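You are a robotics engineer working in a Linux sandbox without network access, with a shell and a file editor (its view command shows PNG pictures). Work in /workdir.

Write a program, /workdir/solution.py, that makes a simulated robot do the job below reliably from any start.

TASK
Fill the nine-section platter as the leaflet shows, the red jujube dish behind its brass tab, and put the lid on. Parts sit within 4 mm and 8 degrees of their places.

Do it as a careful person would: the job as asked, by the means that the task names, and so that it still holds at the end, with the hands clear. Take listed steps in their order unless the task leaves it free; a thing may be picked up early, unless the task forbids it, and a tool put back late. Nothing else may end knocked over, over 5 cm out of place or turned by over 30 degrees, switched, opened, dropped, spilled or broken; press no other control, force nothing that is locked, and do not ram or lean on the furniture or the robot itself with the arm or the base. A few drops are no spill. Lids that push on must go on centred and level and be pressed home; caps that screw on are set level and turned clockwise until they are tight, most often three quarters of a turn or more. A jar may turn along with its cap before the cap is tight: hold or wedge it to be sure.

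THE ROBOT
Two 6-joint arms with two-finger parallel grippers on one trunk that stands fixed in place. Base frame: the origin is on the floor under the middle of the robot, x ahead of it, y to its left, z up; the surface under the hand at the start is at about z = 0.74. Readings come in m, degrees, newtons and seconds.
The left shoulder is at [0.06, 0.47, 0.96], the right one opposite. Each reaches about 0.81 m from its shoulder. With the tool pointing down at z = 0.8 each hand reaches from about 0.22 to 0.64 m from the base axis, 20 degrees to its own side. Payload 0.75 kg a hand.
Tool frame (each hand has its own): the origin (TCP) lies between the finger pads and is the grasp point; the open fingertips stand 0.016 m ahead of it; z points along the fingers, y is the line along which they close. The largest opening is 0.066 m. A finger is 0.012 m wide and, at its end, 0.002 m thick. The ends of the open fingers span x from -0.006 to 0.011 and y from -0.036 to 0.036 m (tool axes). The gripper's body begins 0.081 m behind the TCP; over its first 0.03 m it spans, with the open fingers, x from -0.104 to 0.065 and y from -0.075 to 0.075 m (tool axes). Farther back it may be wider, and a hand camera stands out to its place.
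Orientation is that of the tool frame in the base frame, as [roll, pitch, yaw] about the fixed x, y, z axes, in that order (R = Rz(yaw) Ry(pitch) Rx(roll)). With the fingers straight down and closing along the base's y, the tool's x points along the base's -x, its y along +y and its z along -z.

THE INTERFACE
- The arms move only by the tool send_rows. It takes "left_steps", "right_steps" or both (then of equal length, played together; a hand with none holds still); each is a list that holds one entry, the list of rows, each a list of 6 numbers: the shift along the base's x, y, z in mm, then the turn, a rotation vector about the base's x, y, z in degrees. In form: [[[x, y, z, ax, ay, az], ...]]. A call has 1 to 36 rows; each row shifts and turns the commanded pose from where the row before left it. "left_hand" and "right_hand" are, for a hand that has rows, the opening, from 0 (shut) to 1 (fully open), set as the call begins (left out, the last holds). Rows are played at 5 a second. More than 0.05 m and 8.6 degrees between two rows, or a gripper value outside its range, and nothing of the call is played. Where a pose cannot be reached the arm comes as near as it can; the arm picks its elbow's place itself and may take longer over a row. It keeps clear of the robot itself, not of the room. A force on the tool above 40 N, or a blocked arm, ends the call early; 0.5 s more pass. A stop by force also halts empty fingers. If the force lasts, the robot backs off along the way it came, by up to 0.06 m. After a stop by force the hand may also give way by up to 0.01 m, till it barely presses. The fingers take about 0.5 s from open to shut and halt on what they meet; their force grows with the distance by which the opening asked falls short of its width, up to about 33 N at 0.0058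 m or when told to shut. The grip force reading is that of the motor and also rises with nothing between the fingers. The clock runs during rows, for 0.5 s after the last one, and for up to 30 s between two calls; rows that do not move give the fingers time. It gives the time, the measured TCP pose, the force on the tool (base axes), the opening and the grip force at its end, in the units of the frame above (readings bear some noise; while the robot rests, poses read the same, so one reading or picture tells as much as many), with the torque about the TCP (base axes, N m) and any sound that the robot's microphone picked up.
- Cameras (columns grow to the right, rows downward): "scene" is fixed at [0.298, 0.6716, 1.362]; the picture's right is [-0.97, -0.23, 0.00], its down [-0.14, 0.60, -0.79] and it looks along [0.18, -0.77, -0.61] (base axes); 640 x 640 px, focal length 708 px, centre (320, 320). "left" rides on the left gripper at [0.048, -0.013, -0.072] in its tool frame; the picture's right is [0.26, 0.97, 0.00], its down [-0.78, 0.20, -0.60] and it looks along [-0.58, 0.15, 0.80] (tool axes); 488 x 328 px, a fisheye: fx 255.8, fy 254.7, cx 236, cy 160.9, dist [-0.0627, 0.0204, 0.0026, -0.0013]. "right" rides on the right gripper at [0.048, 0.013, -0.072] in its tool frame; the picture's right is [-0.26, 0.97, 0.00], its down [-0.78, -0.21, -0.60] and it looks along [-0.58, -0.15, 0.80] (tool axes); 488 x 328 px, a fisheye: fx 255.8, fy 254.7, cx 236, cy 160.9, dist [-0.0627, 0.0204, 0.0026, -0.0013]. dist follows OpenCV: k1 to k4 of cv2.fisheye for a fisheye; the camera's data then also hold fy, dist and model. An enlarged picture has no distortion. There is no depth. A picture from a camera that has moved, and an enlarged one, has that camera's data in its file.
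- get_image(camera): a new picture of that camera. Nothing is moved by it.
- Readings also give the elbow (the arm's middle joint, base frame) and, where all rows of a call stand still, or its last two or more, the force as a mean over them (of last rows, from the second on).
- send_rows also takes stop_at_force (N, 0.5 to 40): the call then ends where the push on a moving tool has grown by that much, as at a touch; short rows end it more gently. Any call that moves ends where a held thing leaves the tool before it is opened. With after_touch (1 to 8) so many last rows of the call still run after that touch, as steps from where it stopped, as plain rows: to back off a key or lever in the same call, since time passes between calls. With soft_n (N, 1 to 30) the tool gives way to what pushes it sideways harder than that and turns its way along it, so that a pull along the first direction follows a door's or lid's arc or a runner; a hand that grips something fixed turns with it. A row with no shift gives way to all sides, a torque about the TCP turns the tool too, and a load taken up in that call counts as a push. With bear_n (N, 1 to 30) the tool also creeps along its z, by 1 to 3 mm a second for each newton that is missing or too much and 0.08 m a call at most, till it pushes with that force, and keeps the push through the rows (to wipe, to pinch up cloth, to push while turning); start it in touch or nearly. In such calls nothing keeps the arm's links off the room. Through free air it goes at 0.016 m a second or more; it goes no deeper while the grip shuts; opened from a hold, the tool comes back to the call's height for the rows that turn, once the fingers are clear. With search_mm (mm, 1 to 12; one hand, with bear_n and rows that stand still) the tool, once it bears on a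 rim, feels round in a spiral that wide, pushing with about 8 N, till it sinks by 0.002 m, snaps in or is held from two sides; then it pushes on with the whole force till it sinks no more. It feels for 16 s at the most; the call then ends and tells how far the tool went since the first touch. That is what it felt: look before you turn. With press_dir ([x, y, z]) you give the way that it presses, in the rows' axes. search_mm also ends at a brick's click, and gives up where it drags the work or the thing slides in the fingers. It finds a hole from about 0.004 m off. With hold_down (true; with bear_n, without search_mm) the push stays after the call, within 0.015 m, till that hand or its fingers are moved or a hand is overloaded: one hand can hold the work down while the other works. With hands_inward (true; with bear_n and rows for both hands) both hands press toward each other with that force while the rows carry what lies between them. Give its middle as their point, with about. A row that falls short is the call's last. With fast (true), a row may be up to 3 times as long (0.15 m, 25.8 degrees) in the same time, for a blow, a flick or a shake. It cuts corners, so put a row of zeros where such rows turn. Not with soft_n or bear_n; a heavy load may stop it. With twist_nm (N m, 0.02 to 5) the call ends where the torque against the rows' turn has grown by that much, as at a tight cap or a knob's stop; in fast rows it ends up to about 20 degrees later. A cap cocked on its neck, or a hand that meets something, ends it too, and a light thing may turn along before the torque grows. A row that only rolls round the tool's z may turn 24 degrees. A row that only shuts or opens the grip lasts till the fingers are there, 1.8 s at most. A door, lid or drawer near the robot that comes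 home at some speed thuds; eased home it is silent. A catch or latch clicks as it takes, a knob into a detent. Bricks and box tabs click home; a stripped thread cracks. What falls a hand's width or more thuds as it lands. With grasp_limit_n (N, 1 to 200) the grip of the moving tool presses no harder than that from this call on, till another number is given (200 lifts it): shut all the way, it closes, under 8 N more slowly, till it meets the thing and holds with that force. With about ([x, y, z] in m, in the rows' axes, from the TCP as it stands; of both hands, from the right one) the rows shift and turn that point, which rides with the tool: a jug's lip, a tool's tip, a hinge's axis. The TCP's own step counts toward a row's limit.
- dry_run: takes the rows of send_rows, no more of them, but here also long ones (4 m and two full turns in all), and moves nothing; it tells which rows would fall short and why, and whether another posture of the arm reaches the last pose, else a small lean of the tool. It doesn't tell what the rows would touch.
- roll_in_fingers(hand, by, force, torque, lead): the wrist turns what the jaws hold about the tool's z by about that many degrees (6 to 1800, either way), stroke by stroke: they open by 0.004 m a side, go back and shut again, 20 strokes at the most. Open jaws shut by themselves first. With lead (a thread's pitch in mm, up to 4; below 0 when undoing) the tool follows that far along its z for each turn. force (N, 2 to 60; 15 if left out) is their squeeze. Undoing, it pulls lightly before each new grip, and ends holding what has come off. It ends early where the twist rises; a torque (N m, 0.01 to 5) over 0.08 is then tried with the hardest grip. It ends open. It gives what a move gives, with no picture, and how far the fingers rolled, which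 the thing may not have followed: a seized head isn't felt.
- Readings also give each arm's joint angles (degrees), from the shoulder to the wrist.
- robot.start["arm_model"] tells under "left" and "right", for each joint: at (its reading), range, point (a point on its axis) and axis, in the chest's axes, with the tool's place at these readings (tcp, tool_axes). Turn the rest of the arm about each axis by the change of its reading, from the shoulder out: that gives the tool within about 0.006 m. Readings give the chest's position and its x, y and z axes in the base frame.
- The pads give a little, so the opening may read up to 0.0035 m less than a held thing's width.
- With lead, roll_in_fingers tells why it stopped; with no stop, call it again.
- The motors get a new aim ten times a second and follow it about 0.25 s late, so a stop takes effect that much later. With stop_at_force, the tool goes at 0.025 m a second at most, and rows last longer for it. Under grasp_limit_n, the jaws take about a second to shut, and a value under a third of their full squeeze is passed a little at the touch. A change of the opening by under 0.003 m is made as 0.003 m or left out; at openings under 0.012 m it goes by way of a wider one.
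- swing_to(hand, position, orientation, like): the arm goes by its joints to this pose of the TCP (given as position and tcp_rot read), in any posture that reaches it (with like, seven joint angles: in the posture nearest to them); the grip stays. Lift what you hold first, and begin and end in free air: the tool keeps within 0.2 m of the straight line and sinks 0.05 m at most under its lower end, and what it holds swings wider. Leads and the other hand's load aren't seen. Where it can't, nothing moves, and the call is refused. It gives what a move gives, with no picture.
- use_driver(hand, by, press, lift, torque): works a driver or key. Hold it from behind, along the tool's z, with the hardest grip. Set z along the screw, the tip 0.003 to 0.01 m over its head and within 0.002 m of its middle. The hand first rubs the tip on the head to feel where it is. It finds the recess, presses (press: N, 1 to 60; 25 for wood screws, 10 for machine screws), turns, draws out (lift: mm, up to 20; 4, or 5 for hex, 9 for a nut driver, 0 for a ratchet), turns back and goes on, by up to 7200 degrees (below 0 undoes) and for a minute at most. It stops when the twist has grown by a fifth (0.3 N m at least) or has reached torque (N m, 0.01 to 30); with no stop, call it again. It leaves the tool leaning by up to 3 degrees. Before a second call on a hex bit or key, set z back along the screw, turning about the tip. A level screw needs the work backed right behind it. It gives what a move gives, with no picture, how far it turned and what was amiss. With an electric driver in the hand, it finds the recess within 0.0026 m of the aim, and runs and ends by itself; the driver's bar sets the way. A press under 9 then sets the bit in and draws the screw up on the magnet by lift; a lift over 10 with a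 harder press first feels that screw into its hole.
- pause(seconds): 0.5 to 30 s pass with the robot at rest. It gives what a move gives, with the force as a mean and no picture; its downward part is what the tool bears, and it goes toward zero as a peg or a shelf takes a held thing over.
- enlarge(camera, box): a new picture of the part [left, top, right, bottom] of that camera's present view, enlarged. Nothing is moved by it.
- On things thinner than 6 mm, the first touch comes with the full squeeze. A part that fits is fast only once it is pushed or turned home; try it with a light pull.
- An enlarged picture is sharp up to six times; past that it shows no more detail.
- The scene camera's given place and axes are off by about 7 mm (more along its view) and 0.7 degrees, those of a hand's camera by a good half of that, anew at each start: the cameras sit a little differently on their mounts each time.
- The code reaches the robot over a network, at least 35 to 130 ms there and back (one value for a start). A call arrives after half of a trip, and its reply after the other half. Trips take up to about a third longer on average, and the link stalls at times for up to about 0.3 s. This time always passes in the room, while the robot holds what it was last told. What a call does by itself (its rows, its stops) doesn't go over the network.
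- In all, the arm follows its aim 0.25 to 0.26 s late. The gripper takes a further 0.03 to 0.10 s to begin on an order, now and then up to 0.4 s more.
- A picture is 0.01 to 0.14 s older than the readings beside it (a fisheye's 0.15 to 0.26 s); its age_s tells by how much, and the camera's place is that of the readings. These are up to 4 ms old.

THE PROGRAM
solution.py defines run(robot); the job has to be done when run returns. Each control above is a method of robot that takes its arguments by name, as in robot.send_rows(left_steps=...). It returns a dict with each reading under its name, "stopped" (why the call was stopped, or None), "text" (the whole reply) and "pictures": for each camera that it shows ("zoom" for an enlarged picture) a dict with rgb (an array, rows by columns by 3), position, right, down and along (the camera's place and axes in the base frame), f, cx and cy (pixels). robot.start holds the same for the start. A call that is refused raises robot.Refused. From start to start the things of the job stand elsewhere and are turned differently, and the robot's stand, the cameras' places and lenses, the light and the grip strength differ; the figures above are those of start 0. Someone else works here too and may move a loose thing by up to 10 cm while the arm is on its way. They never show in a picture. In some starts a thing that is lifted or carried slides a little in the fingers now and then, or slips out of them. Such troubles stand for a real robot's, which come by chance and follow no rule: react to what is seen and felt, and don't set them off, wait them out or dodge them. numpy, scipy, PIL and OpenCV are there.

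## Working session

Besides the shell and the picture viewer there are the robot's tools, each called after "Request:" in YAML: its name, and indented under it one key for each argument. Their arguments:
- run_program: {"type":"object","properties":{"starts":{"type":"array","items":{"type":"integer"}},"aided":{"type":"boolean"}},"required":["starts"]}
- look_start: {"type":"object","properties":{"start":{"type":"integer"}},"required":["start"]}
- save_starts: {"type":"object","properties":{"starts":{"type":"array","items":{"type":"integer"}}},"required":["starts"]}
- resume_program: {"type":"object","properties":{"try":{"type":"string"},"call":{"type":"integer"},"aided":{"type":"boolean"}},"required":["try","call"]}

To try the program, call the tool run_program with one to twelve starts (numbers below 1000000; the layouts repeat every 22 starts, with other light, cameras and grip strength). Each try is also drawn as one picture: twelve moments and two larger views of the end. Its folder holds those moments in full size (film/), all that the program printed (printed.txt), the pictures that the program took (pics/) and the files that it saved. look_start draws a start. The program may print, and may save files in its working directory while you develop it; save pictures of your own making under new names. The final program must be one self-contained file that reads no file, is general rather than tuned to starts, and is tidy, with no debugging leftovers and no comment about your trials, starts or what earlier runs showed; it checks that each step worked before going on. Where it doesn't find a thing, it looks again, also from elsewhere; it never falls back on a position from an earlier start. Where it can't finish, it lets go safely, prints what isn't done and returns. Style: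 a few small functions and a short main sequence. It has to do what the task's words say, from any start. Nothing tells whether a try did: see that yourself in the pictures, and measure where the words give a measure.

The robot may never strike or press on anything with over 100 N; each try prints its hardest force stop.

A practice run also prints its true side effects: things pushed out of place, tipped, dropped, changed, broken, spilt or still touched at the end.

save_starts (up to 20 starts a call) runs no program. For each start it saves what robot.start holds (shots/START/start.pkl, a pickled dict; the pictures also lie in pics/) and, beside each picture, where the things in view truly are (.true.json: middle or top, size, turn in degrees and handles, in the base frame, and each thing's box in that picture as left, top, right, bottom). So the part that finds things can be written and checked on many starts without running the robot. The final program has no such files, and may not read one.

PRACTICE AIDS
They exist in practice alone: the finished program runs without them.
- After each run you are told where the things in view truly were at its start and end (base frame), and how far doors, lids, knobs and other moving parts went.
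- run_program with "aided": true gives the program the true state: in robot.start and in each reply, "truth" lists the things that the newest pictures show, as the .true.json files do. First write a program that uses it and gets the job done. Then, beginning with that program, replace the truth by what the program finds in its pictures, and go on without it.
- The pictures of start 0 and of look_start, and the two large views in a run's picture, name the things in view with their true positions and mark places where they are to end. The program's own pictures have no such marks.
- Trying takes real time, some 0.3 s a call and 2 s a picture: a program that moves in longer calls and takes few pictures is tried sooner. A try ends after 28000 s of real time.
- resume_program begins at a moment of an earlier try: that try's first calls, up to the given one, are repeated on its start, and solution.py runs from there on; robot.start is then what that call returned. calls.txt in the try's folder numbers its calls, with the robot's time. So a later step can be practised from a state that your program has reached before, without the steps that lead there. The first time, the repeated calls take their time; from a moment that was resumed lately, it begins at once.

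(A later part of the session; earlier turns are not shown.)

```bash
cd /workdir/dev; ls; wc -l p*.py; cat build.sh; cat p1_base.py p3_view.py
```

```text
G.json
a.png
b.png
build.sh
col.pkl
common.py
core.py
core_keep.py
core_v19.py
core_v24.py
core_v26.py
dbg.py
disc.pkl
eng.py
fits.pkl
fr.py
geo1.py
kin.py
lab.py
lidtop.npy
m_a.png
m_b.png
m_c.png
m_d.png
mont.py
mount.pkl
o1
o2
o45.txt
old
p1_base.py
p2_arm.py
p3_view.py
p4_scene.py
p5_job.py
ptrack.py
pv.py
resume_head.py
show.py
slips.py
sub.py
summ.py
t1.py
t10.py
t11.py
t12.py
t13.py
t14.py
t15.py
t16.py
t17.py
t18.py
t19.py
t2.py
t20.py
t21.py
t22.py
t23.py
t24.py
t25.py
t26.py
t27.py
t28.py
t29.py
t3.py
t30.py
t31.py
t32.py
t33.py
t34.py
t35.py
t36.py
t4.py
t40.py
t41.py
t42.py
t43.py
t44.py
t45.py
t46.py
t47.py
t48.py
t49.py
t5.py
t50.py
t51.py
t52.py
t53.py
t54.py
t55.py
t56.py
t6.py
t7.py
t8.py
t9.py
tabs.pkl
  195 p1_base.py
  156 p2_arm.py
  191 p3_view.py
  264 p4_scene.py
  272 p5_job.py
    9 ptrack.py
   15 pv.py
 1102 total
#!/bin/bash
cd /workdir/dev; cat p1_base.py p2_arm.py p3_view.py p4_scene.py p5_job.py > core.py
if [ "$1" = final ]; then cp core.py ../solution.py; else cat core.py dbg.py > ../solution.py; fi
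cd ..; python -c "import solution"
"""Fills the nine-section platter as its leaflet shows and puts the lid on.

The hand cameras find the parts by fitting edge models to their pictures, and the same fits
calibrate the arms. The platter is drawn within reach of both hands, filled, covered and slid back.
Lengths are in mm. Poses are 4 x 4 matrices; a small change of pose is a shift and a rotation vector.
"""
from collections import namedtuple
from contextlib import suppress

import cv2
import numpy as np
from numpy.linalg import inv, norm
from scipy.optimize import linear_sum_assignment
from scipy.spatial import ConvexHull
from scipy.spatial.transform import Rotation

TABLE, TRAY, FLOOR, SHOULDER = 740.0, 747.0, 8.8, 22.2
# The leaflet's wedge dishes, anticlockwise from the tab: log red/green, log blue/green, log brightness.
WEDGES = {
    "jujube": (0.92, -0.13, -1.0), "pine nut": (0.07, -0.28, -0.3), "pumpkin seed": (-0.23, -0.62, -0.7),
    "persimmon": (0.55, -0.66, -0.6), "black bean": (0.03, -0.02, -1.3), "ginkgo": (0.11, -0.98, -0.3),
    "sweet potato": (0.36, 0.44, -0.6), "chestnut": (0.42, -0.38, -1.2)}
COLOURS = {**WEDGES, "rice sweet": (0.25, 0.02, -0.1)}
STEPS = ("persimmon", "pumpkin seed", "pine nut", "jujube",
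         "chestnut", "sweet potato", "ginkgo", "black bean", "rice sweet")


class Trouble(Exception):
    """A step did not work out."""


# ---------------------------------------------------------------- geometry

def pose(at=(0, 0, 0), yaw=0.0, pitch=0.0):
    return frame(Rotation.from_euler("ZY", [yaw, pitch], degrees=True).as_matrix(), at)


def frame(axes, at):
    result = np.tile(np.eye(4), np.shape(axes)[:-2] + (1, 1))
    result[..., :3, :3], result[..., :3, 3] = axes, at
    return result


def nudged(start, change):
    return frame(Rotation.from_rotvec(change[3:]).as_matrix() @ start[:3, :3], start[:3, 3] + change[:3])


def difference(end, start):
    return np.r_[end[:3, 3] - start[:3, 3], Rotation.from_matrix(end[:3, :3] @ start[:3, :3].T).as_rotvec()]


def misfit(goal, tool):
    """How far the tool is off its goal, with little weight on the height."""
    return norm(difference(goal, tool) * [1, 1, 0.4, 25, 25, 35])


def raised(start, height):
    return pose((0, 0, height)) @ start


def carried(by, points):
    return points @ np.swapaxes(by[..., :3, :3], -1, -2) + by[..., None, :3, 3]


def levelled(at, height):
    """The pose stood upright, with the point at this height on its axis left where it is."""
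    return pose(at[:3, 3] + height * (at[:3, 2] - [0, 0, 1]), np.degrees(np.arctan2(at[1, 0], at[0, 0])))


def tipped(at, height, tilts):
    """The pose tilted in all directions about the point at this height on its axis."""
    return [at @ pose((0, 0, height), way, tilt) @ pose((0, 0, -height), -way)
            for tilt in tilts for way in range(0, 360, 60 if tilt < 20 else 45)]


def spread(across, up, tilt, turn):
    return np.r_[across, across, up, np.radians([tilt, tilt, turn])]


def grid(*axes):
    return np.stack(np.meshgrid(*axes, indexing="ij"), -1).reshape(-1, len(axes))


def span(limit, step):
    return np.linspace(-limit, limit, 2 * int(np.ceil(limit / step)) + 1)


# ---------------------------------------------------------------- the parts

def polygon(apothem, z, sides=8):
    angles = (np.arange(sides) + 0.5) * 2 * np.pi / sides
    radius = apothem / np.cos(np.pi / sides)
    return np.c_[radius * np.cos(angles), radius * np.sin(angles), np.full(sides, z)]


def trapezium(inset, z):
    x, y = 29.4 - inset, 23.5 - inset / np.cos(np.pi / 8)
    flare = x * np.tan(np.pi / 8)
    return np.array([[x, -y - flare, z], [x, y + flare, z], [-x, y - flare, z], [-x, flare - y, z]])


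def loops(*rings):
    return [edge for ring in rings for edge in zip(ring, np.roll(ring, -1, 0))]


def solid(*rings):
    return np.unique(ConvexHull(np.vstack(rings)).equations.round(6), axis=0)


class Shape:
    """Edges and convex solids of a part. Its origin is the middle of its foot; x points outward."""

    def __init__(self, edges, solids, symmetry, rests_at, filling=np.zeros((0, 3))):
        self.edges, self.solids, self.symmetry, self.rests_at = np.array(edges), solids, symmetry, rests_at
        radii, heights = norm(self.edges[..., :2], axis=-1), self.edges[..., 2]
        self.radius, self.height, self.filling = radii.max(), heights.max(), filling
        self.cylinders = {heights[radii > self.radius / 3].max(): self.radius}
        self.cylinders.setdefault(self.height, self.radius / 3)

    def joined(self, part, at):
        """This shape with a part fixed to it."""
        solids = self.solids + [planes @ inv(at) for planes in part.solids]
        return Shape(np.vstack([self.edges, carried(at, part.edges)]), solids, 1, self.rests_at)


def dish_shape(outline, height, symmetry):
    foot, rim = outline(0, 4.6), outline(0, height)
    filling = np.vstack([(rim + share * (np.roll(rim, 1, 0) - rim)) * [scale, scale, 1]
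                         for share, scale in grid(np.arange(0, 1, 0.1), np.linspace(0.2, 0.95, 8))])
    edges = loops(foot, rim, outline(2.2, height)) + list(zip(foot, rim))
    return Shape(edges, [solid(foot, rim)], symmetry, TRAY, filling)


def platter_shape():
    outside = [polygon(104, 0), polygon(104, SHOULDER)]
    lip = [polygon(97.8, SHOULDER), polygon(97.8, 30.5), polygon(95.4, 34), polygon(94.5, 34), polygon(94.3, FLOOR)]
    middle = [polygon(apothem, z) for apothem in (30.1, 32.5) for z in (FLOOR, 18.6)]
    tab = np.array([[104, -21.6, 14.5], [120, -21.6, 14.5], [120, 21.6, 14.5], [104, 21.6, 14.5]])
    edges = loops(*outside, *lip, *middle, tab) + list(zip(*outside))
    solids = [solid(polygon(104, 0), polygon(104, FLOOR)), solid(tab, tab - [0, 0, 2.5])]
    for k in range(8):
        rib = [carried(pose(yaw=22.5 + 45 * k), grid([35.2, 102], [-1.3, 1.3], [z])) for z in (FLOOR, 18.6)]
        edges += [ring[[side, side + 2]] for ring in rib for side in (0, 1)]
        solids += [solid(*rib)] + [solid(*[ring[[k - 1, k]] for ring in wall])
                                   for wall in (lip, middle, outside + [lip[0], lip[-1]])]
    return Shape(edges, solids, 8, TABLE)


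def lid_shape():
    rings = [polygon(104, 0), polygon(104, 45.7), polygon(96.9, 53)]
    knob = polygon(13.7, 78, 16)
    return Shape(loops(*rings, knob) + list(zip(*rings[:2])), [solid(*rings), solid(knob, knob - [0, 0, 12])], 8, TABLE)


WEDGE = dish_shape(trapezium, 40, 1)
CORNER_SWAP = pose(trapezium(0, 0)[0], -112.5) @ pose(-trapezium(0, 0)[1])  # turned so, a wedge looks much the same
RICE = dish_shape(lambda inset, z: polygon(29 - inset, z), 56, 8)
PLATTER, LID = platter_shape(), lid_shape()
FINGER = np.array([[9.7, -1, 13.3], [0.25, -1, 13.3], [9.7, 0.9, 13.3], [15, 12.1, -12.7], [-12.4, 2.3, -22.7],
                   [20, 20, -30], [21, 33, -43], [-19, 4, -50], [-19, 4, -70], [19, 40, -60], [-19, 40, -70]])
GRIPPER = np.vstack([grid([62], [-30, 0, 30], [-63]), grid([-25, 25], [-75, -40, 40, 75], [-81]),
                     grid([-65, -104], [-45, 0, 45], [-81]), grid([-135], [-45, 0, 45], [-120]),
                     grid([-17, 20], [-53, 53], [-30]), grid([-19, 21], [-66, 66], [-43]), grid([-19, 19], [-73, 73], [-60])])
FINGERTIPS = grid([5], [-36, 36], [13])


def fingers(opening):
    return [(FINGER + [0, opening / 2, 0]) * [1, side, 1] for side in (1, -1)]


def clearance(points, obstacles):
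    """The least distance of each set of points from the table, the robot's stand and the obstacles."""
    x, y, z = np.moveaxis(points, -1, 0)
    gaps = [z - TABLE, np.maximum(x - 187, z - 841)]
    for thing in obstacles:
        off_axis, above = np.hypot(x - thing.pose[0, 3], y - thing.pose[1, 3]), z - thing.pose[2, 3]
        gaps += [np.maximum(off_axis - radius, above - height) for height, radius in thing.shape.cylinders.items()]
    return np.min(gaps, (0, -1))


class Thing:
    """A part on the table. Its pose is None while it is not known where it is."""

    def __init__(self, shape, name):
        self.shape, self.name, self.colours = shape, name, []
        self.pose = self.last_pose = None

    def lose(self):
        self.pose, self.last_pose, self.colours = None, self.pose, []

    def correct(self, change):
        if self.pose is not None:
            self.pose = nudged(self.pose, change)


# ---------------------------------------------------------------- a picture

# share: how much of the edges in view was found; change: that of the camera's and of the part's pose.
Fit = namedtuple("Fit", "score share change information")


def hidden(points, eye, bodies):
    """Which points lie behind one of the bodies, given as (shape, pose)."""
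    result = np.zeros(len(points), bool)
    for shape, at in bodies:
        starts = carried(inv(at), points)
        rays = carried(inv(at), eye[None]) - starts
        for planes in shape.solids:
            slope = rays @ planes[:, :3].T + 1e-9
            cross = -(starts @ planes[:, :3].T + planes[:, 3] + 0.3) / slope
            result |= np.where(slope < 0, cross, 0).max(1).clip(0) < np.where(slope > 0, cross, 1).min(1).clip(max=1)
    return result


class View:
    """A picture and the ways to compare it with edge models. camera is set by whoever knows the pose."""

    def __init__(self, picture):
        rgb = picture["rgb"].astype(np.float32)
        self.f, self.centre, self.size = picture["f"], np.array([picture["cx"], picture["cy"]]) - 0.5, len(rgb)
        self.image = cv2.GaussianBlur(rgb, (0, 0), 0.6)
        self.white = np.percentile(self.image.sum(2), 80)
        self.gain = 1 / (cv2.GaussianBlur(rgb.mean(2), (0, 0), 8) + 15)
        self.free = np.pad(np.ones((self.size - 34, self.size - 8), np.float32), ((4, 30), (4, 4)))
        self.camera = self.lines = None

    def local(self, points):
        return (points - self.camera[:3, 3]) @ self.camera[:3, :3]

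    def pixels(self, points):
        local = self.local(points)
        return self.centre + self.f * local[..., :2] / np.maximum(local[..., 2:], 1)

    @staticmethod
    def sample(image, pixels):
        at = pixels.clip(-9999, 9999).astype(np.float32).reshape(len(pixels), -1, 2)
        return cv2.remap(image, at, None, cv2.INTER_LINEAR).reshape(pixels.shape[:-1] + image.shape[2:])

    def hide_fingers(self, lens, opening):
        self.camera = lens
        for finger in fingers(opening):
            outline = cv2.convexHull(self.pixels(finger).astype(np.int32))
            cv2.fillConvexPoly(self.free, outline, 0)
            cv2.polylines(self.free, [outline], True, 0, 10)
        self.lines = self.line_maps()

    def line_maps(self, count=12):
        """For each direction, how much the picture shows an edge of that direction near each pixel."""
        across, down = (cv2.Sobel(self.image, cv2.CV_32F, *order) / 8 for order in ((1, 0), (0, 1)))
        y, x = np.mgrid[-6:7, -6:7]
        maps = []
        for angle in np.arange(count) * np.pi / count:
            cos, sin = float(np.cos(angle)), float(np.sin(angle))
            kernel = np.exp(-0.5 * ((x * cos + y * sin) / 0.6) ** 2 - 0.5 * ((y * cos - x * sin) / 3) ** 2)
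            maps.append(norm(cv2.filter2D(across * cos + down * sin, -1, kernel / kernel.sum()), axis=2) * self.gain)
        maps = np.maximum(maps - np.roll(maps, count // 2, 0), 0)
        maps = [cv2.GaussianBlur(cv2.dilate(m / (m + 0.06), np.ones((3, 3))), (0, 0), 2) for m in maps]
        return np.array([(m - 0.7 * cv2.GaussianBlur(m, (0, 0), 12)) * self.free for m in maps])

    def directions(self, starts, ends):
        """Which line map each stretch between two points belongs to."""
        along = self.pixels(ends) - self.pixels(starts)
        return np.round(np.arctan2(along[:, 0], -along[:, 1]) * len(self.lines) / np.pi).astype(int) % len(self.lines)

    def discount(self, bodies):
        """Takes these bodies' edges out of the line maps, so that no search mistakes them for a part's."""
        points, runs = self.pieces(np.vstack([carried(at, shape.edges) for shape, at in bodies]), bodies)
        ends = np.stack([points - runs / 2, points + runs / 2], 1)[self.shows(points)]
        for stretch, way in zip(self.pixels(ends).astype(np.int32), self.directions(ends[:, 0], ends[:, 1])):
            for lines in (self.lines[(way + near) % len(self.lines)] for near in (-1, 0, 1)):
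                cv2.polylines(lines, [stretch], False, 0, 6)

    def pieces(self, edges, bodies=(), length=10):
        """Middles and vectors of short pieces of the edges that no body hides."""
        counts = (norm(np.diff(self.pixels(edges), axis=1)[:, 0], axis=1) / length).clip(1, 25).astype(int)
        which = np.repeat(np.arange(len(edges)), counts)
        runs = (edges[which, 1] - edges[which, 0]) / counts[which, None]
        points = edges[which, 0] + runs * (np.concatenate([np.arange(n) for n in counts])[:, None] + 0.5)
        shown = ~hidden(points, self.camera[:3, 3], bodies)
        return points[shown], runs[shown]

    def shows(self, points):
        return self.sample(self.free, self.pixels(points)) > 0.99 if len(points) else np.zeros(0, bool)

    def contrast(self, points, runs, offsets):
        """Edge strength across each piece at the offsets, and the offset per change of its position."""
        along = self.pixels(points + runs / 2) - self.pixels(points - runs / 2)
        normals = along[:, ::-1] * [-1, 1] / (norm(along, axis=1, keepdims=True) + 1e-9)
        at = self.pixels(points)[:, None] + normals[:, None] * offsets[:, None]
        colours = np.mean([self.sample(self.image, at + share * along[:, None]) for share in span(0.4, 0.2)], 0)
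        colours = cv2.sepFilter2D(colours, -1, cv2.getGaussianKernel(9, 0.4 / (offsets[1] - offsets[0])), np.ones(1))
        strength = norm(np.gradient(colours, offsets, axis=1), axis=2) * self.sample(self.gain * self.free, at)
        local = self.local(points)
        slopes = np.c_[normals, -(normals * local[:, :2]).sum(1) / local[:, 2]] * self.f / local[:, 2:]
        return strength, slopes @ self.camera[:3, :3].T

    def place_by_fingers(self, mount, opening):
        """The camera's pose in the tool frame at which the fingers' edges fit the picture."""
        self.camera = mount.copy()
        edges = np.vstack([finger[[[0, 1], [2, 3], [1, 4]]] for finger in fingers(opening)])
        for limit, step in ((16, 1.5), (4, 0.5), (1.5, 0.15)):
            strength, slopes = self.contrast(*self.pieces(edges, length=6), span(70, 0.5))
            strength = cv2.sepFilter2D(strength.clip(max=0.2), -1, cv2.getGaussianKernel(21, 3 * step), np.ones(1))
            shifts = grid(*[span(limit, step)] * 3)
            columns = np.round(140 - 2 * shifts @ slopes.T).clip(0, 280).astype(int)
            self.camera[:3, 3] += shifts[strength[np.arange(len(slopes)), columns].mean(1).argmax()]
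        return self.camera

    def search(self, shape, guess, others, reach, turn):
        """The score and pose of the best match within reach mm and turn degrees of the guess."""
        points, runs = self.pieces(carried(guess, shape.edges), others + [(shape, guess)], 14)
        step = 3 * norm(guess[:3, 3] + [0, 0, shape.height] - self.camera[:3, 3]) / self.f
        shifts = grid(span(reach, step), span(reach, step), [0])
        moved = (shifts @ self.camera[:3, :3]).astype(np.float32)
        best = (-np.inf, guess)
        for yaw in span(turn, np.degrees(step / shape.radius)) if len(points) else []:
            turned = nudged(guess, np.r_[0, 0, 0, 0, 0, np.radians(yaw)])
            a, b = carried(turned @ inv(guess), np.array([points, points + 0.1 * runs]))
            x, y, z = self.local(a).astype(np.float32).T[:, None] + moved.T[:, :, None]
            column, row = ((u * (self.f / np.maximum(z, 1)) + float(middle + 0.5)).clip(0, self.size - 1).astype(int)
                           for u, middle in zip((x, y), self.centre))
            scores = self.lines[self.directions(a, b), row, column].mean(1)
            if scores.max() > best[0]:
                best = (scores.max(), pose(shifts[scores.argmax()]) @ turned)
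        return best

    def matches(self, shape, cells, least, tilts=()):
        """Poses near the cells at which the picture may show the shape, the likeliest first."""
        cells = cells[self.shows(cells + [0, 0, shape.height]) & (norm(self.local(cells), axis=1) < 450)]
        turns = [pose(yaw=yaw) for yaw in range(0, 360 // shape.symmetry, 15)]
        turns += [tilted for turn in turns for tilted in tipped(turn, shape.height / 2, tilts)]
        found = [max((self.search(shape, pose(cell) @ turn, [], 32, 7.5) for turn in turns), key=lambda match: match[0])
                 for cell in cells]
        return [at for score, at in sorted(found, key=lambda match: -match[0])
                if score >= least and self.shows(carried(at, shape.edges[:, 0])).mean() >= 0.7]

    def weights(self, points, runs):
        """How much each piece counts; pieces that fall on the same stretch of the picture share it."""
        at = self.pixels(points) @ [1, 1j]
        along = (self.pixels(points + runs / 2) - self.pixels(points - runs / 2)) @ [1, 1j] + 1e-9
        apart = (at - at[:, None]) * abs(along[:, None]) / along[:, None]
        return abs(along) / 10 / (np.exp(-apart.real ** 2 / 50 - apart.imag ** 2 / 8) @ (abs(along) / 12.5)).clip(1)

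    def fit(self, shape, believed, start, others, covariance, blurs=(5, 3, 2, 1.4, 1)):
        """Fits camera and part to the edges, going from the starting pose to ever finer scales."""
        camera, prior = self.camera, inv(covariance)
        change = np.r_[np.zeros(6), difference(start, believed)]
        for blur in blurs:
            self.camera, at = nudged(camera, change[:6]), nudged(believed, change[6:])
            points, runs = self.pieces(carried(at, shape.edges), others + [(shape, at)])
            shown = self.shows(points)
            if shown.sum() < 15:
                self.camera = camera
                return Fit(-np.inf, 0, change, None)
            points, runs, offsets = points[shown], runs[shown], span(3 * blur + 2, 0.5 if blur > 2 else 0.25)
            strength, slopes = self.contrast(points, runs, offsets)
            peaks = strength * (strength >= np.roll(strength, 1, 1)) * (strength > np.roll(strength, -1, 1))
            peaks = 3 * peaks ** 2 / (peaks ** 2 + 0.05 ** 2) * np.sqrt(peaks / (peaks + 0.15))
            rates = np.c_[-slopes, np.cross(slopes, points - self.camera[:3, 3]), slopes, np.cross(points - at[:3, 3], slopes)]
            weights, step = self.weights(points, runs), np.zeros(12)
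            for _ in range(8):
                pull = peaks * np.exp(-0.5 * ((offsets - (rates @ step)[:, None]) / blur) ** 2)
                support = pull.sum(1)
                weighted = rates.T * weights * support / (support + 0.5) / (2 * blur ** 2)
                information = weighted @ rates
                step = np.linalg.solve(information + prior, weighted @ (pull @ offsets / (support + 1e-9)) - prior @ change)
            change = change + step
        self.camera = camera
        score = (weights @ np.log(support + 0.5) - change @ prior @ change) / 2
        return Fit(score, np.mean(support > 0.5), change, information)

    def best_fit(self, shape, believed, starts, others, covariance):
        """Takes the best of many starts, since one fit alone may mistake a dish's inner rim for its outer one."""
        fits = [self.fit(shape, believed, start, others, covariance, (5, 3, 2, 1.4, 1)[first:])
                for start in starts for first in (0, 2)]
        return max(fits, key=lambda fit: fit.score)

    def colours(self, points):
        """A list with the colour at the points, in the terms of WEDGES; empty unless most of them are in view."""
        shown = self.shows(points)
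        if shown.sum() <= len(points) / 2:
            return []
        red, green, blue = self.sample(self.image, self.pixels(points[shown])).mean(0) + 1
        return [np.log([red / green, blue / green, (red + green + blue) / self.white])]
```

```bash
cd /workdir/dev; cat p4_scene.py
```

```text
# ---------------------------------------------------------------- what is where

PROOF = 0.8  # the share of a part's edges that a picture has to show
STEADY = spread(0.1, 0.1, 0.03, 0.03)
OUTLOOKS = [(480, -50), (460, -330), (600, -330), (460, 210), (600, 210), (500, 60), (330, -100), (330, 200), (330, -400),
            (600, -150), (600, 380), (480, 400), (520, -500), (230, 110), (230, -130), (230, 330), (230, -330)]


def colour_gap(colour, name):
    """How unlike the named dish a colour is; glare and shade may make it paler or deeper."""
    wanted = np.array(COLOURS[name]) * np.linspace([0.6, 0.6, 1], [1.3, 1.3, 1], 8)
    return norm((colour - wanted) * [1, 1, 0.2], axis=1).min()


def candidates(view, shape, names, cells, least, tilts=()):
    """The shape's matches near the cells. A dish's must have the colour of one of the named ones."""
    def coloured(points, within):
        return any(colour_gap(colour, name) < within for colour in view.colours(points) for name in names)

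    if names[0] not in COLOURS:
        return view.matches(shape, cells, least, tilts)
    patches = grid(span(20, 20), span(20, 20), [shape.height])[:, None] + grid(span(8, 4), span(8, 4), [0])
    cells = cells[[any(coloured(cell + patch, 0.2) for patch in patches) for cell in cells]]
    return [at for at in view.matches(shape, cells, least, tilts) if coloured(carried(at, shape.filling), 0.15)]


def lookalikes(thing, at):
    """The poses among which a match may have picked the wrong one. A lost platter has hardly turned."""
    if thing.shape is WEDGE:
        return [at, at @ CORNER_SWAP, at @ inv(CORNER_SWAP)]
    if thing.name == "platter" and thing.last_pose is not None:
        return [max((at @ pose(yaw=45 * k) for k in range(8)), key=lambda turned: turned[:3, 0] @ thing.last_pose[:3, 0])]
    return [at]


def facing_tab(view, at):
    """The empty platter's pose turned so that x points to the tab. None unless the white flower behind the tab shows."""
    for turned in (at @ pose(yaw=45 * k) for k in range(8)):
        petals, around = (view.colours(carried(turned, polygon(radius, FLOOR, 18) + [65.6, 0, 0])) for radius in (8, 21))
        if petals and around and petals[0][0] < 0.3 and petals[0][2] > around[0][2] + 0.8:
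            return turned
    return None


def park(arm):
    arm.travel(pose((300, 400 * arm.sign, 960), -20 * arm.sign, 180), 900)


class Scene:
    """The loose parts' poses and the arms' errors, estimated together by a Kalman filter."""

    def __init__(self, robot):
        self.arms = [Arm(robot, side) for side in ("right", "left")]
        self.platter, self.lid, self.home_x = Thing(PLATTER, "platter"), Thing(LID, "lid"), 0
        self.things = [self.platter, self.lid, Thing(RICE, "rice sweet")] + [Thing(WEDGE, name) for name in WEDGES]
        self.index = dict(zip(self.arms + self.things, np.split(np.arange(90), [12, *range(24, 90, 6)])))
        self.covariance, self.proof, self.hints = np.zeros((90, 90)), PROOF, []
        for arm in self.arms:
            self.doubt(self.index[arm][:6], np.radians([1, 1.2, 1.8, 2, 2.5, 4]))

    def named(self, name):
        return next((thing for thing in self.things if thing.name == name), None)

    def known(self, but=None):
        return [thing for thing in self.things if thing.pose is not None and thing is not but]

    def missing(self):
        return [thing for thing in self.things if thing.pose is None]

    def holder(self, thing):
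        return next((arm for arm in self.arms if arm.held and arm.held is thing), None)

    def bodies(self, but=None):
        return [(thing.shape, thing.pose) for thing in self.known(but)]

    def doubt(self, index, deviations):
        self.covariance[index], self.covariance[:, index] = 0, 0
        self.covariance[index, index] = deviations ** 2

    def put(self, thing, at, deviations):
        thing.pose = at
        self.doubt(self.index[thing], deviations)

    def link(self, arm, thing):
        """How the camera's and the thing's pose follow from the estimated values."""
        link = np.zeros((12, 90))
        link[:6, self.index[arm]] = np.transpose([difference(arm.camera(d), arm.camera()) for d in 1e-4 * np.eye(12)]) / 1e-4
        link[6:, self.index[thing]] = np.eye(6)
        return link

    def proves(self, fit, margin=0.0):
        return bool(fit.share >= self.proof + margin or fit.score >= 30 * self.proof)

    def confirm(self, arm, view, thing, start, margin=0.0):
        """Fits the thing from the starting pose, and learns from the fit if the picture bears it out."""
        link = self.link(arm, thing)
        prior = link @ self.covariance @ link.T
        fit = view.best_fit(thing.shape, thing.pose, [start], self.bodies(thing), prior)
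        if not self.proves(fit, margin):
            return False
        gain = self.covariance @ link.T @ inv(prior)
        self.covariance -= gain @ (prior - inv(inv(prior) + fit.information)) @ gain.T
        for part, index in self.index.items():
            part.correct(gain[index] @ fit.change)
        view.camera = arm.camera()
        thing.colours += view.colours(carried(thing.pose, thing.shape.filling))
        return True

    def track(self, arm, view, thing):
        """Looks for a known thing near where it should be."""
        corners = carried(thing.pose, thing.shape.edges[:, 0])
        if view.shows(corners).sum() < min(len(corners) / 4, 20) or norm(view.local(corners), axis=1).min() > 380:
            return False
        lever = np.cross(np.eye(3), thing.pose[:3, 3] - view.camera[:3, 3])
        relative = (np.c_[-np.eye(6), np.eye(6)] + np.pad(-lever.T, ((0, 3), (3, 6)))) @ self.link(arm, thing)
        deviations = np.sqrt(np.diag(relative @ self.covariance @ relative.T))
        _, start = view.search(thing.shape, thing.pose, self.bodies(thing), min(3 * deviations[:2].max() + 3, 40),
                               min(3 * np.degrees(deviations[5]) + 1, 20))
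        return self.confirm(arm, view, thing, start)

    def examine(self, view, thing, expected):
        """Fits a thing seen from near. It is as tilted as expected unless another tilt fits clearly better."""
        def best(starts, tilt):
            deviations = np.r_[STEADY, spread(6, 5, tilt, 4)]
            return view.best_fit(thing.shape, expected, starts, others, np.diag(deviations ** 2))

        others = self.bodies(thing)
        found, slid = (view.search(thing.shape, raised(expected, height), others, 10, 8)[1] for height in (0, -8))
        firm = best([expected, found, slid], 0.3)
        free = best([thing.pose, found] + tipped(found, thing.shape.height, (7, 15)), 12)
        fit = free if free.score > firm.score + 4 + 0.8 * np.degrees(norm(free.change[9:11])) else firm
        if self.proves(fit):
            thing.pose = nudged(expected, fit.change[6:])
        return self.proves(fit)

    def look(self, arm, subject=None):
        """Takes a picture and brings the things in it up to date. Gives the view and the things seen."""
        arm.drift = np.zeros(6)
        self.doubt(self.index[arm][6:], spread(1.5, 2, 0.5, 0.3))
        for thing in self.known():
            self.covariance[self.index[thing], self.index[thing]] += spread(0.7, 0.1, 0.05, 0.5) ** 2
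        view = arm.picture()
        view.camera = arm.camera()
        holder = self.holder(subject)
        if holder:
            subject.pose = holder.tool() @ holder.grip
        seen = [thing for thing in self.known(subject if holder else None) if self.track(arm, view, thing)]
        if holder:
            seen += [subject] * self.examine(view, subject, holder.tool() @ holder.grip)
            holder.grip = inv(holder.tool()) @ subject.pose
        elif subject not in (None, self.platter):
            seen += [subject] * self.examine(view, subject, levelled(subject.pose, subject.shape.height))
        return view, seen

    def rating(self, view, thing, at, deviations):
        return view.best_fit(thing.shape, at, [at], self.bodies(thing), np.diag(np.r_[STEADY, deviations] ** 2)).score

    def likeliest(self, view, thing, match, deviations):
        return max(lookalikes(thing, match), key=lambda at: self.rating(view, thing, at, deviations))

    def accept(self, arm, view, thing, match, deviations):
        """Takes a match for the missing thing if it fits closely, or else notes it for a nearer look."""
        self.put(thing, self.likeliest(view, thing, match, deviations), deviations)
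        if not self.confirm(arm, view, thing, thing.pose, 0.12):
            thing.pose = None
            self.hints.append(match[:2, 3])
        elif thing.shape is PLATTER:
            thing.pose = facing_tab(view, thing.pose)

    def discover(self, arm, view, shape):
        """Searches the table for the missing things of this shape."""
        names = [thing.name for thing in self.things if thing.shape is shape]
        least, deviations = (0.3, spread(30, 4, 0.5, 20)) if names[0] in COLOURS else (0.18, spread(30, 0.3, 0.1, 20))
        cells = grid(np.arange(230, 720, 60), np.arange(-600, 601, 60), [shape.rests_at])
        for at in candidates(view, shape, names, cells, least):
            thing = next((thing for thing in self.missing() if thing.shape is shape), None)
            if thing and all(norm(other.pose[:2, 3] - at[:2, 3]) > other.shape.radius for other in self.known()):
                self.accept(arm, view, thing, at, deviations)

    def recover(self, arm, view, thing):
        """Searches around where a thing was lost: it may have landed tilted, or on top of others."""
        cells = grid(span(120, 60), span(120, 60), TABLE + np.array([4, 25, 49])) + thing.last_pose[:3, 3] * [1, 1, 0]
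        deviations = spread(30, 10, 8, 20)
        view.discount(self.bodies())
        matches = candidates(view, thing.shape, [thing.name], cells, 0.25, (14, 27))
        scores = np.array([self.rating(view, thing, at, deviations) for at in matches])
        for best in np.argsort(-scores):
            if thing.pose is None and scores[best] > 15 * self.proof:
                self.accept(arm, view, thing, matches[best], deviations)

    def name_wedges(self):
        """Names the wedge dishes by colour. If two claim one name, those seen only once are sought anew."""
        wedges = [thing for thing in self.things if thing.shape is WEDGE]
        names = [wedge.name for wedge in wedges]
        gaps = np.zeros((len(names), len(names)))
        for row, wedge in zip(gaps, wedges):
            row[:] = [colour_gap(np.median(wedge.colours, 0), name) for name in names] if wedge.colours else 0
        rows, columns = linear_sum_assignment(gaps)
        for wedge, column in zip(wedges, columns):
            wedge.name = names[column]
            if len(wedge.colours) == 1 and gaps[rows, columns].max() > 0.2:
                wedge.lose()

    def scan(self, x, y, height):
        """Looks from this height for the missing things around a place."""
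        arm = self.use(self.arms[int(y > 0)])
        over = np.clip((x - 65, y), (260, -500), (535, 500))
        arm.travel(pose((*over, height), 0, np.interp(x, (240, 330), (185, 165))), 900)
        view, _ = self.look(arm)
        for shape in dict.fromkeys(thing.shape for thing in self.missing()):
            if shape is self.platter.shape or self.platter.pose is not None:
                self.discover(arm, view, shape)
        for thing in self.missing():
            if thing.last_pose is not None and self.platter.pose is not None:
                self.recover(arm, view, thing)
        self.name_wedges()

    def survey(self):
        """Looks over the table until every thing is found, first where a lost one was seen last."""
        places = [thing.last_pose[:2, 3] for thing in self.missing() if thing.last_pose is not None][:1]
        places += sorted(OUTLOOKS, key=lambda place: norm(np.subtract(place, (places + OUTLOOKS)[0])))
        for place in places:
            self.hints = []
            if self.missing():
                self.scan(*place, 990)
            if self.missing() and self.hints:
                self.scan(*self.hints[0], 910)
        if self.missing():
            self.miss(self.missing()[0], "is nowhere to be seen")

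    def miss(self, thing, how):
        """Gives up on seeing a thing. Its edges may be faint, so the next look asks for a little less."""
        self.proof -= 0.04
        raise Trouble(f"the {thing.name} {how}")

    def use(self, arm):
        """Gets the other arm out of this one's way."""
        for other in self.arms:
            if other is not arm and other.sign * other.tool()[1, 3] < 330:
                park(other)
        return arm

    def seats(self, thing):
        """The poses on the platter in which the thing is in its place."""
        if thing.shape is WEDGE:
            return [pose(yaw=45 * list(WEDGES).index(thing.name)) @ pose((63.3, 0, FLOOR))]
        return [pose((0, 0, SHOULDER if thing is self.lid else FLOOR), 45 * k) for k in range(8)]

    def seating(self, thing):
        """The thing's nearest seat, and how it is off that seat."""
        at = inv(self.platter.pose) @ thing.pose
        return min(((seat, difference(at, seat)) for seat in self.seats(thing)), key=lambda pair: abs(pair[1][5]))

    def seated(self, thing):
        _, off = self.seating(thing)
        return norm(off[:2]) < 5 and abs(off[2]) + thing.shape.radius * norm(off[3:5]) < 6 and abs(off[5]) < 0.12

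    def attach(self, thing):
        """Makes a seated thing a part of the platter."""
        seat, off = self.seating(thing)
        self.platter.shape = self.platter.shape.joined(thing.shape, nudged(seat, off * [0.6, 0.6, 0, 0, 0, 0.6]))
        self.things.remove(thing)
```

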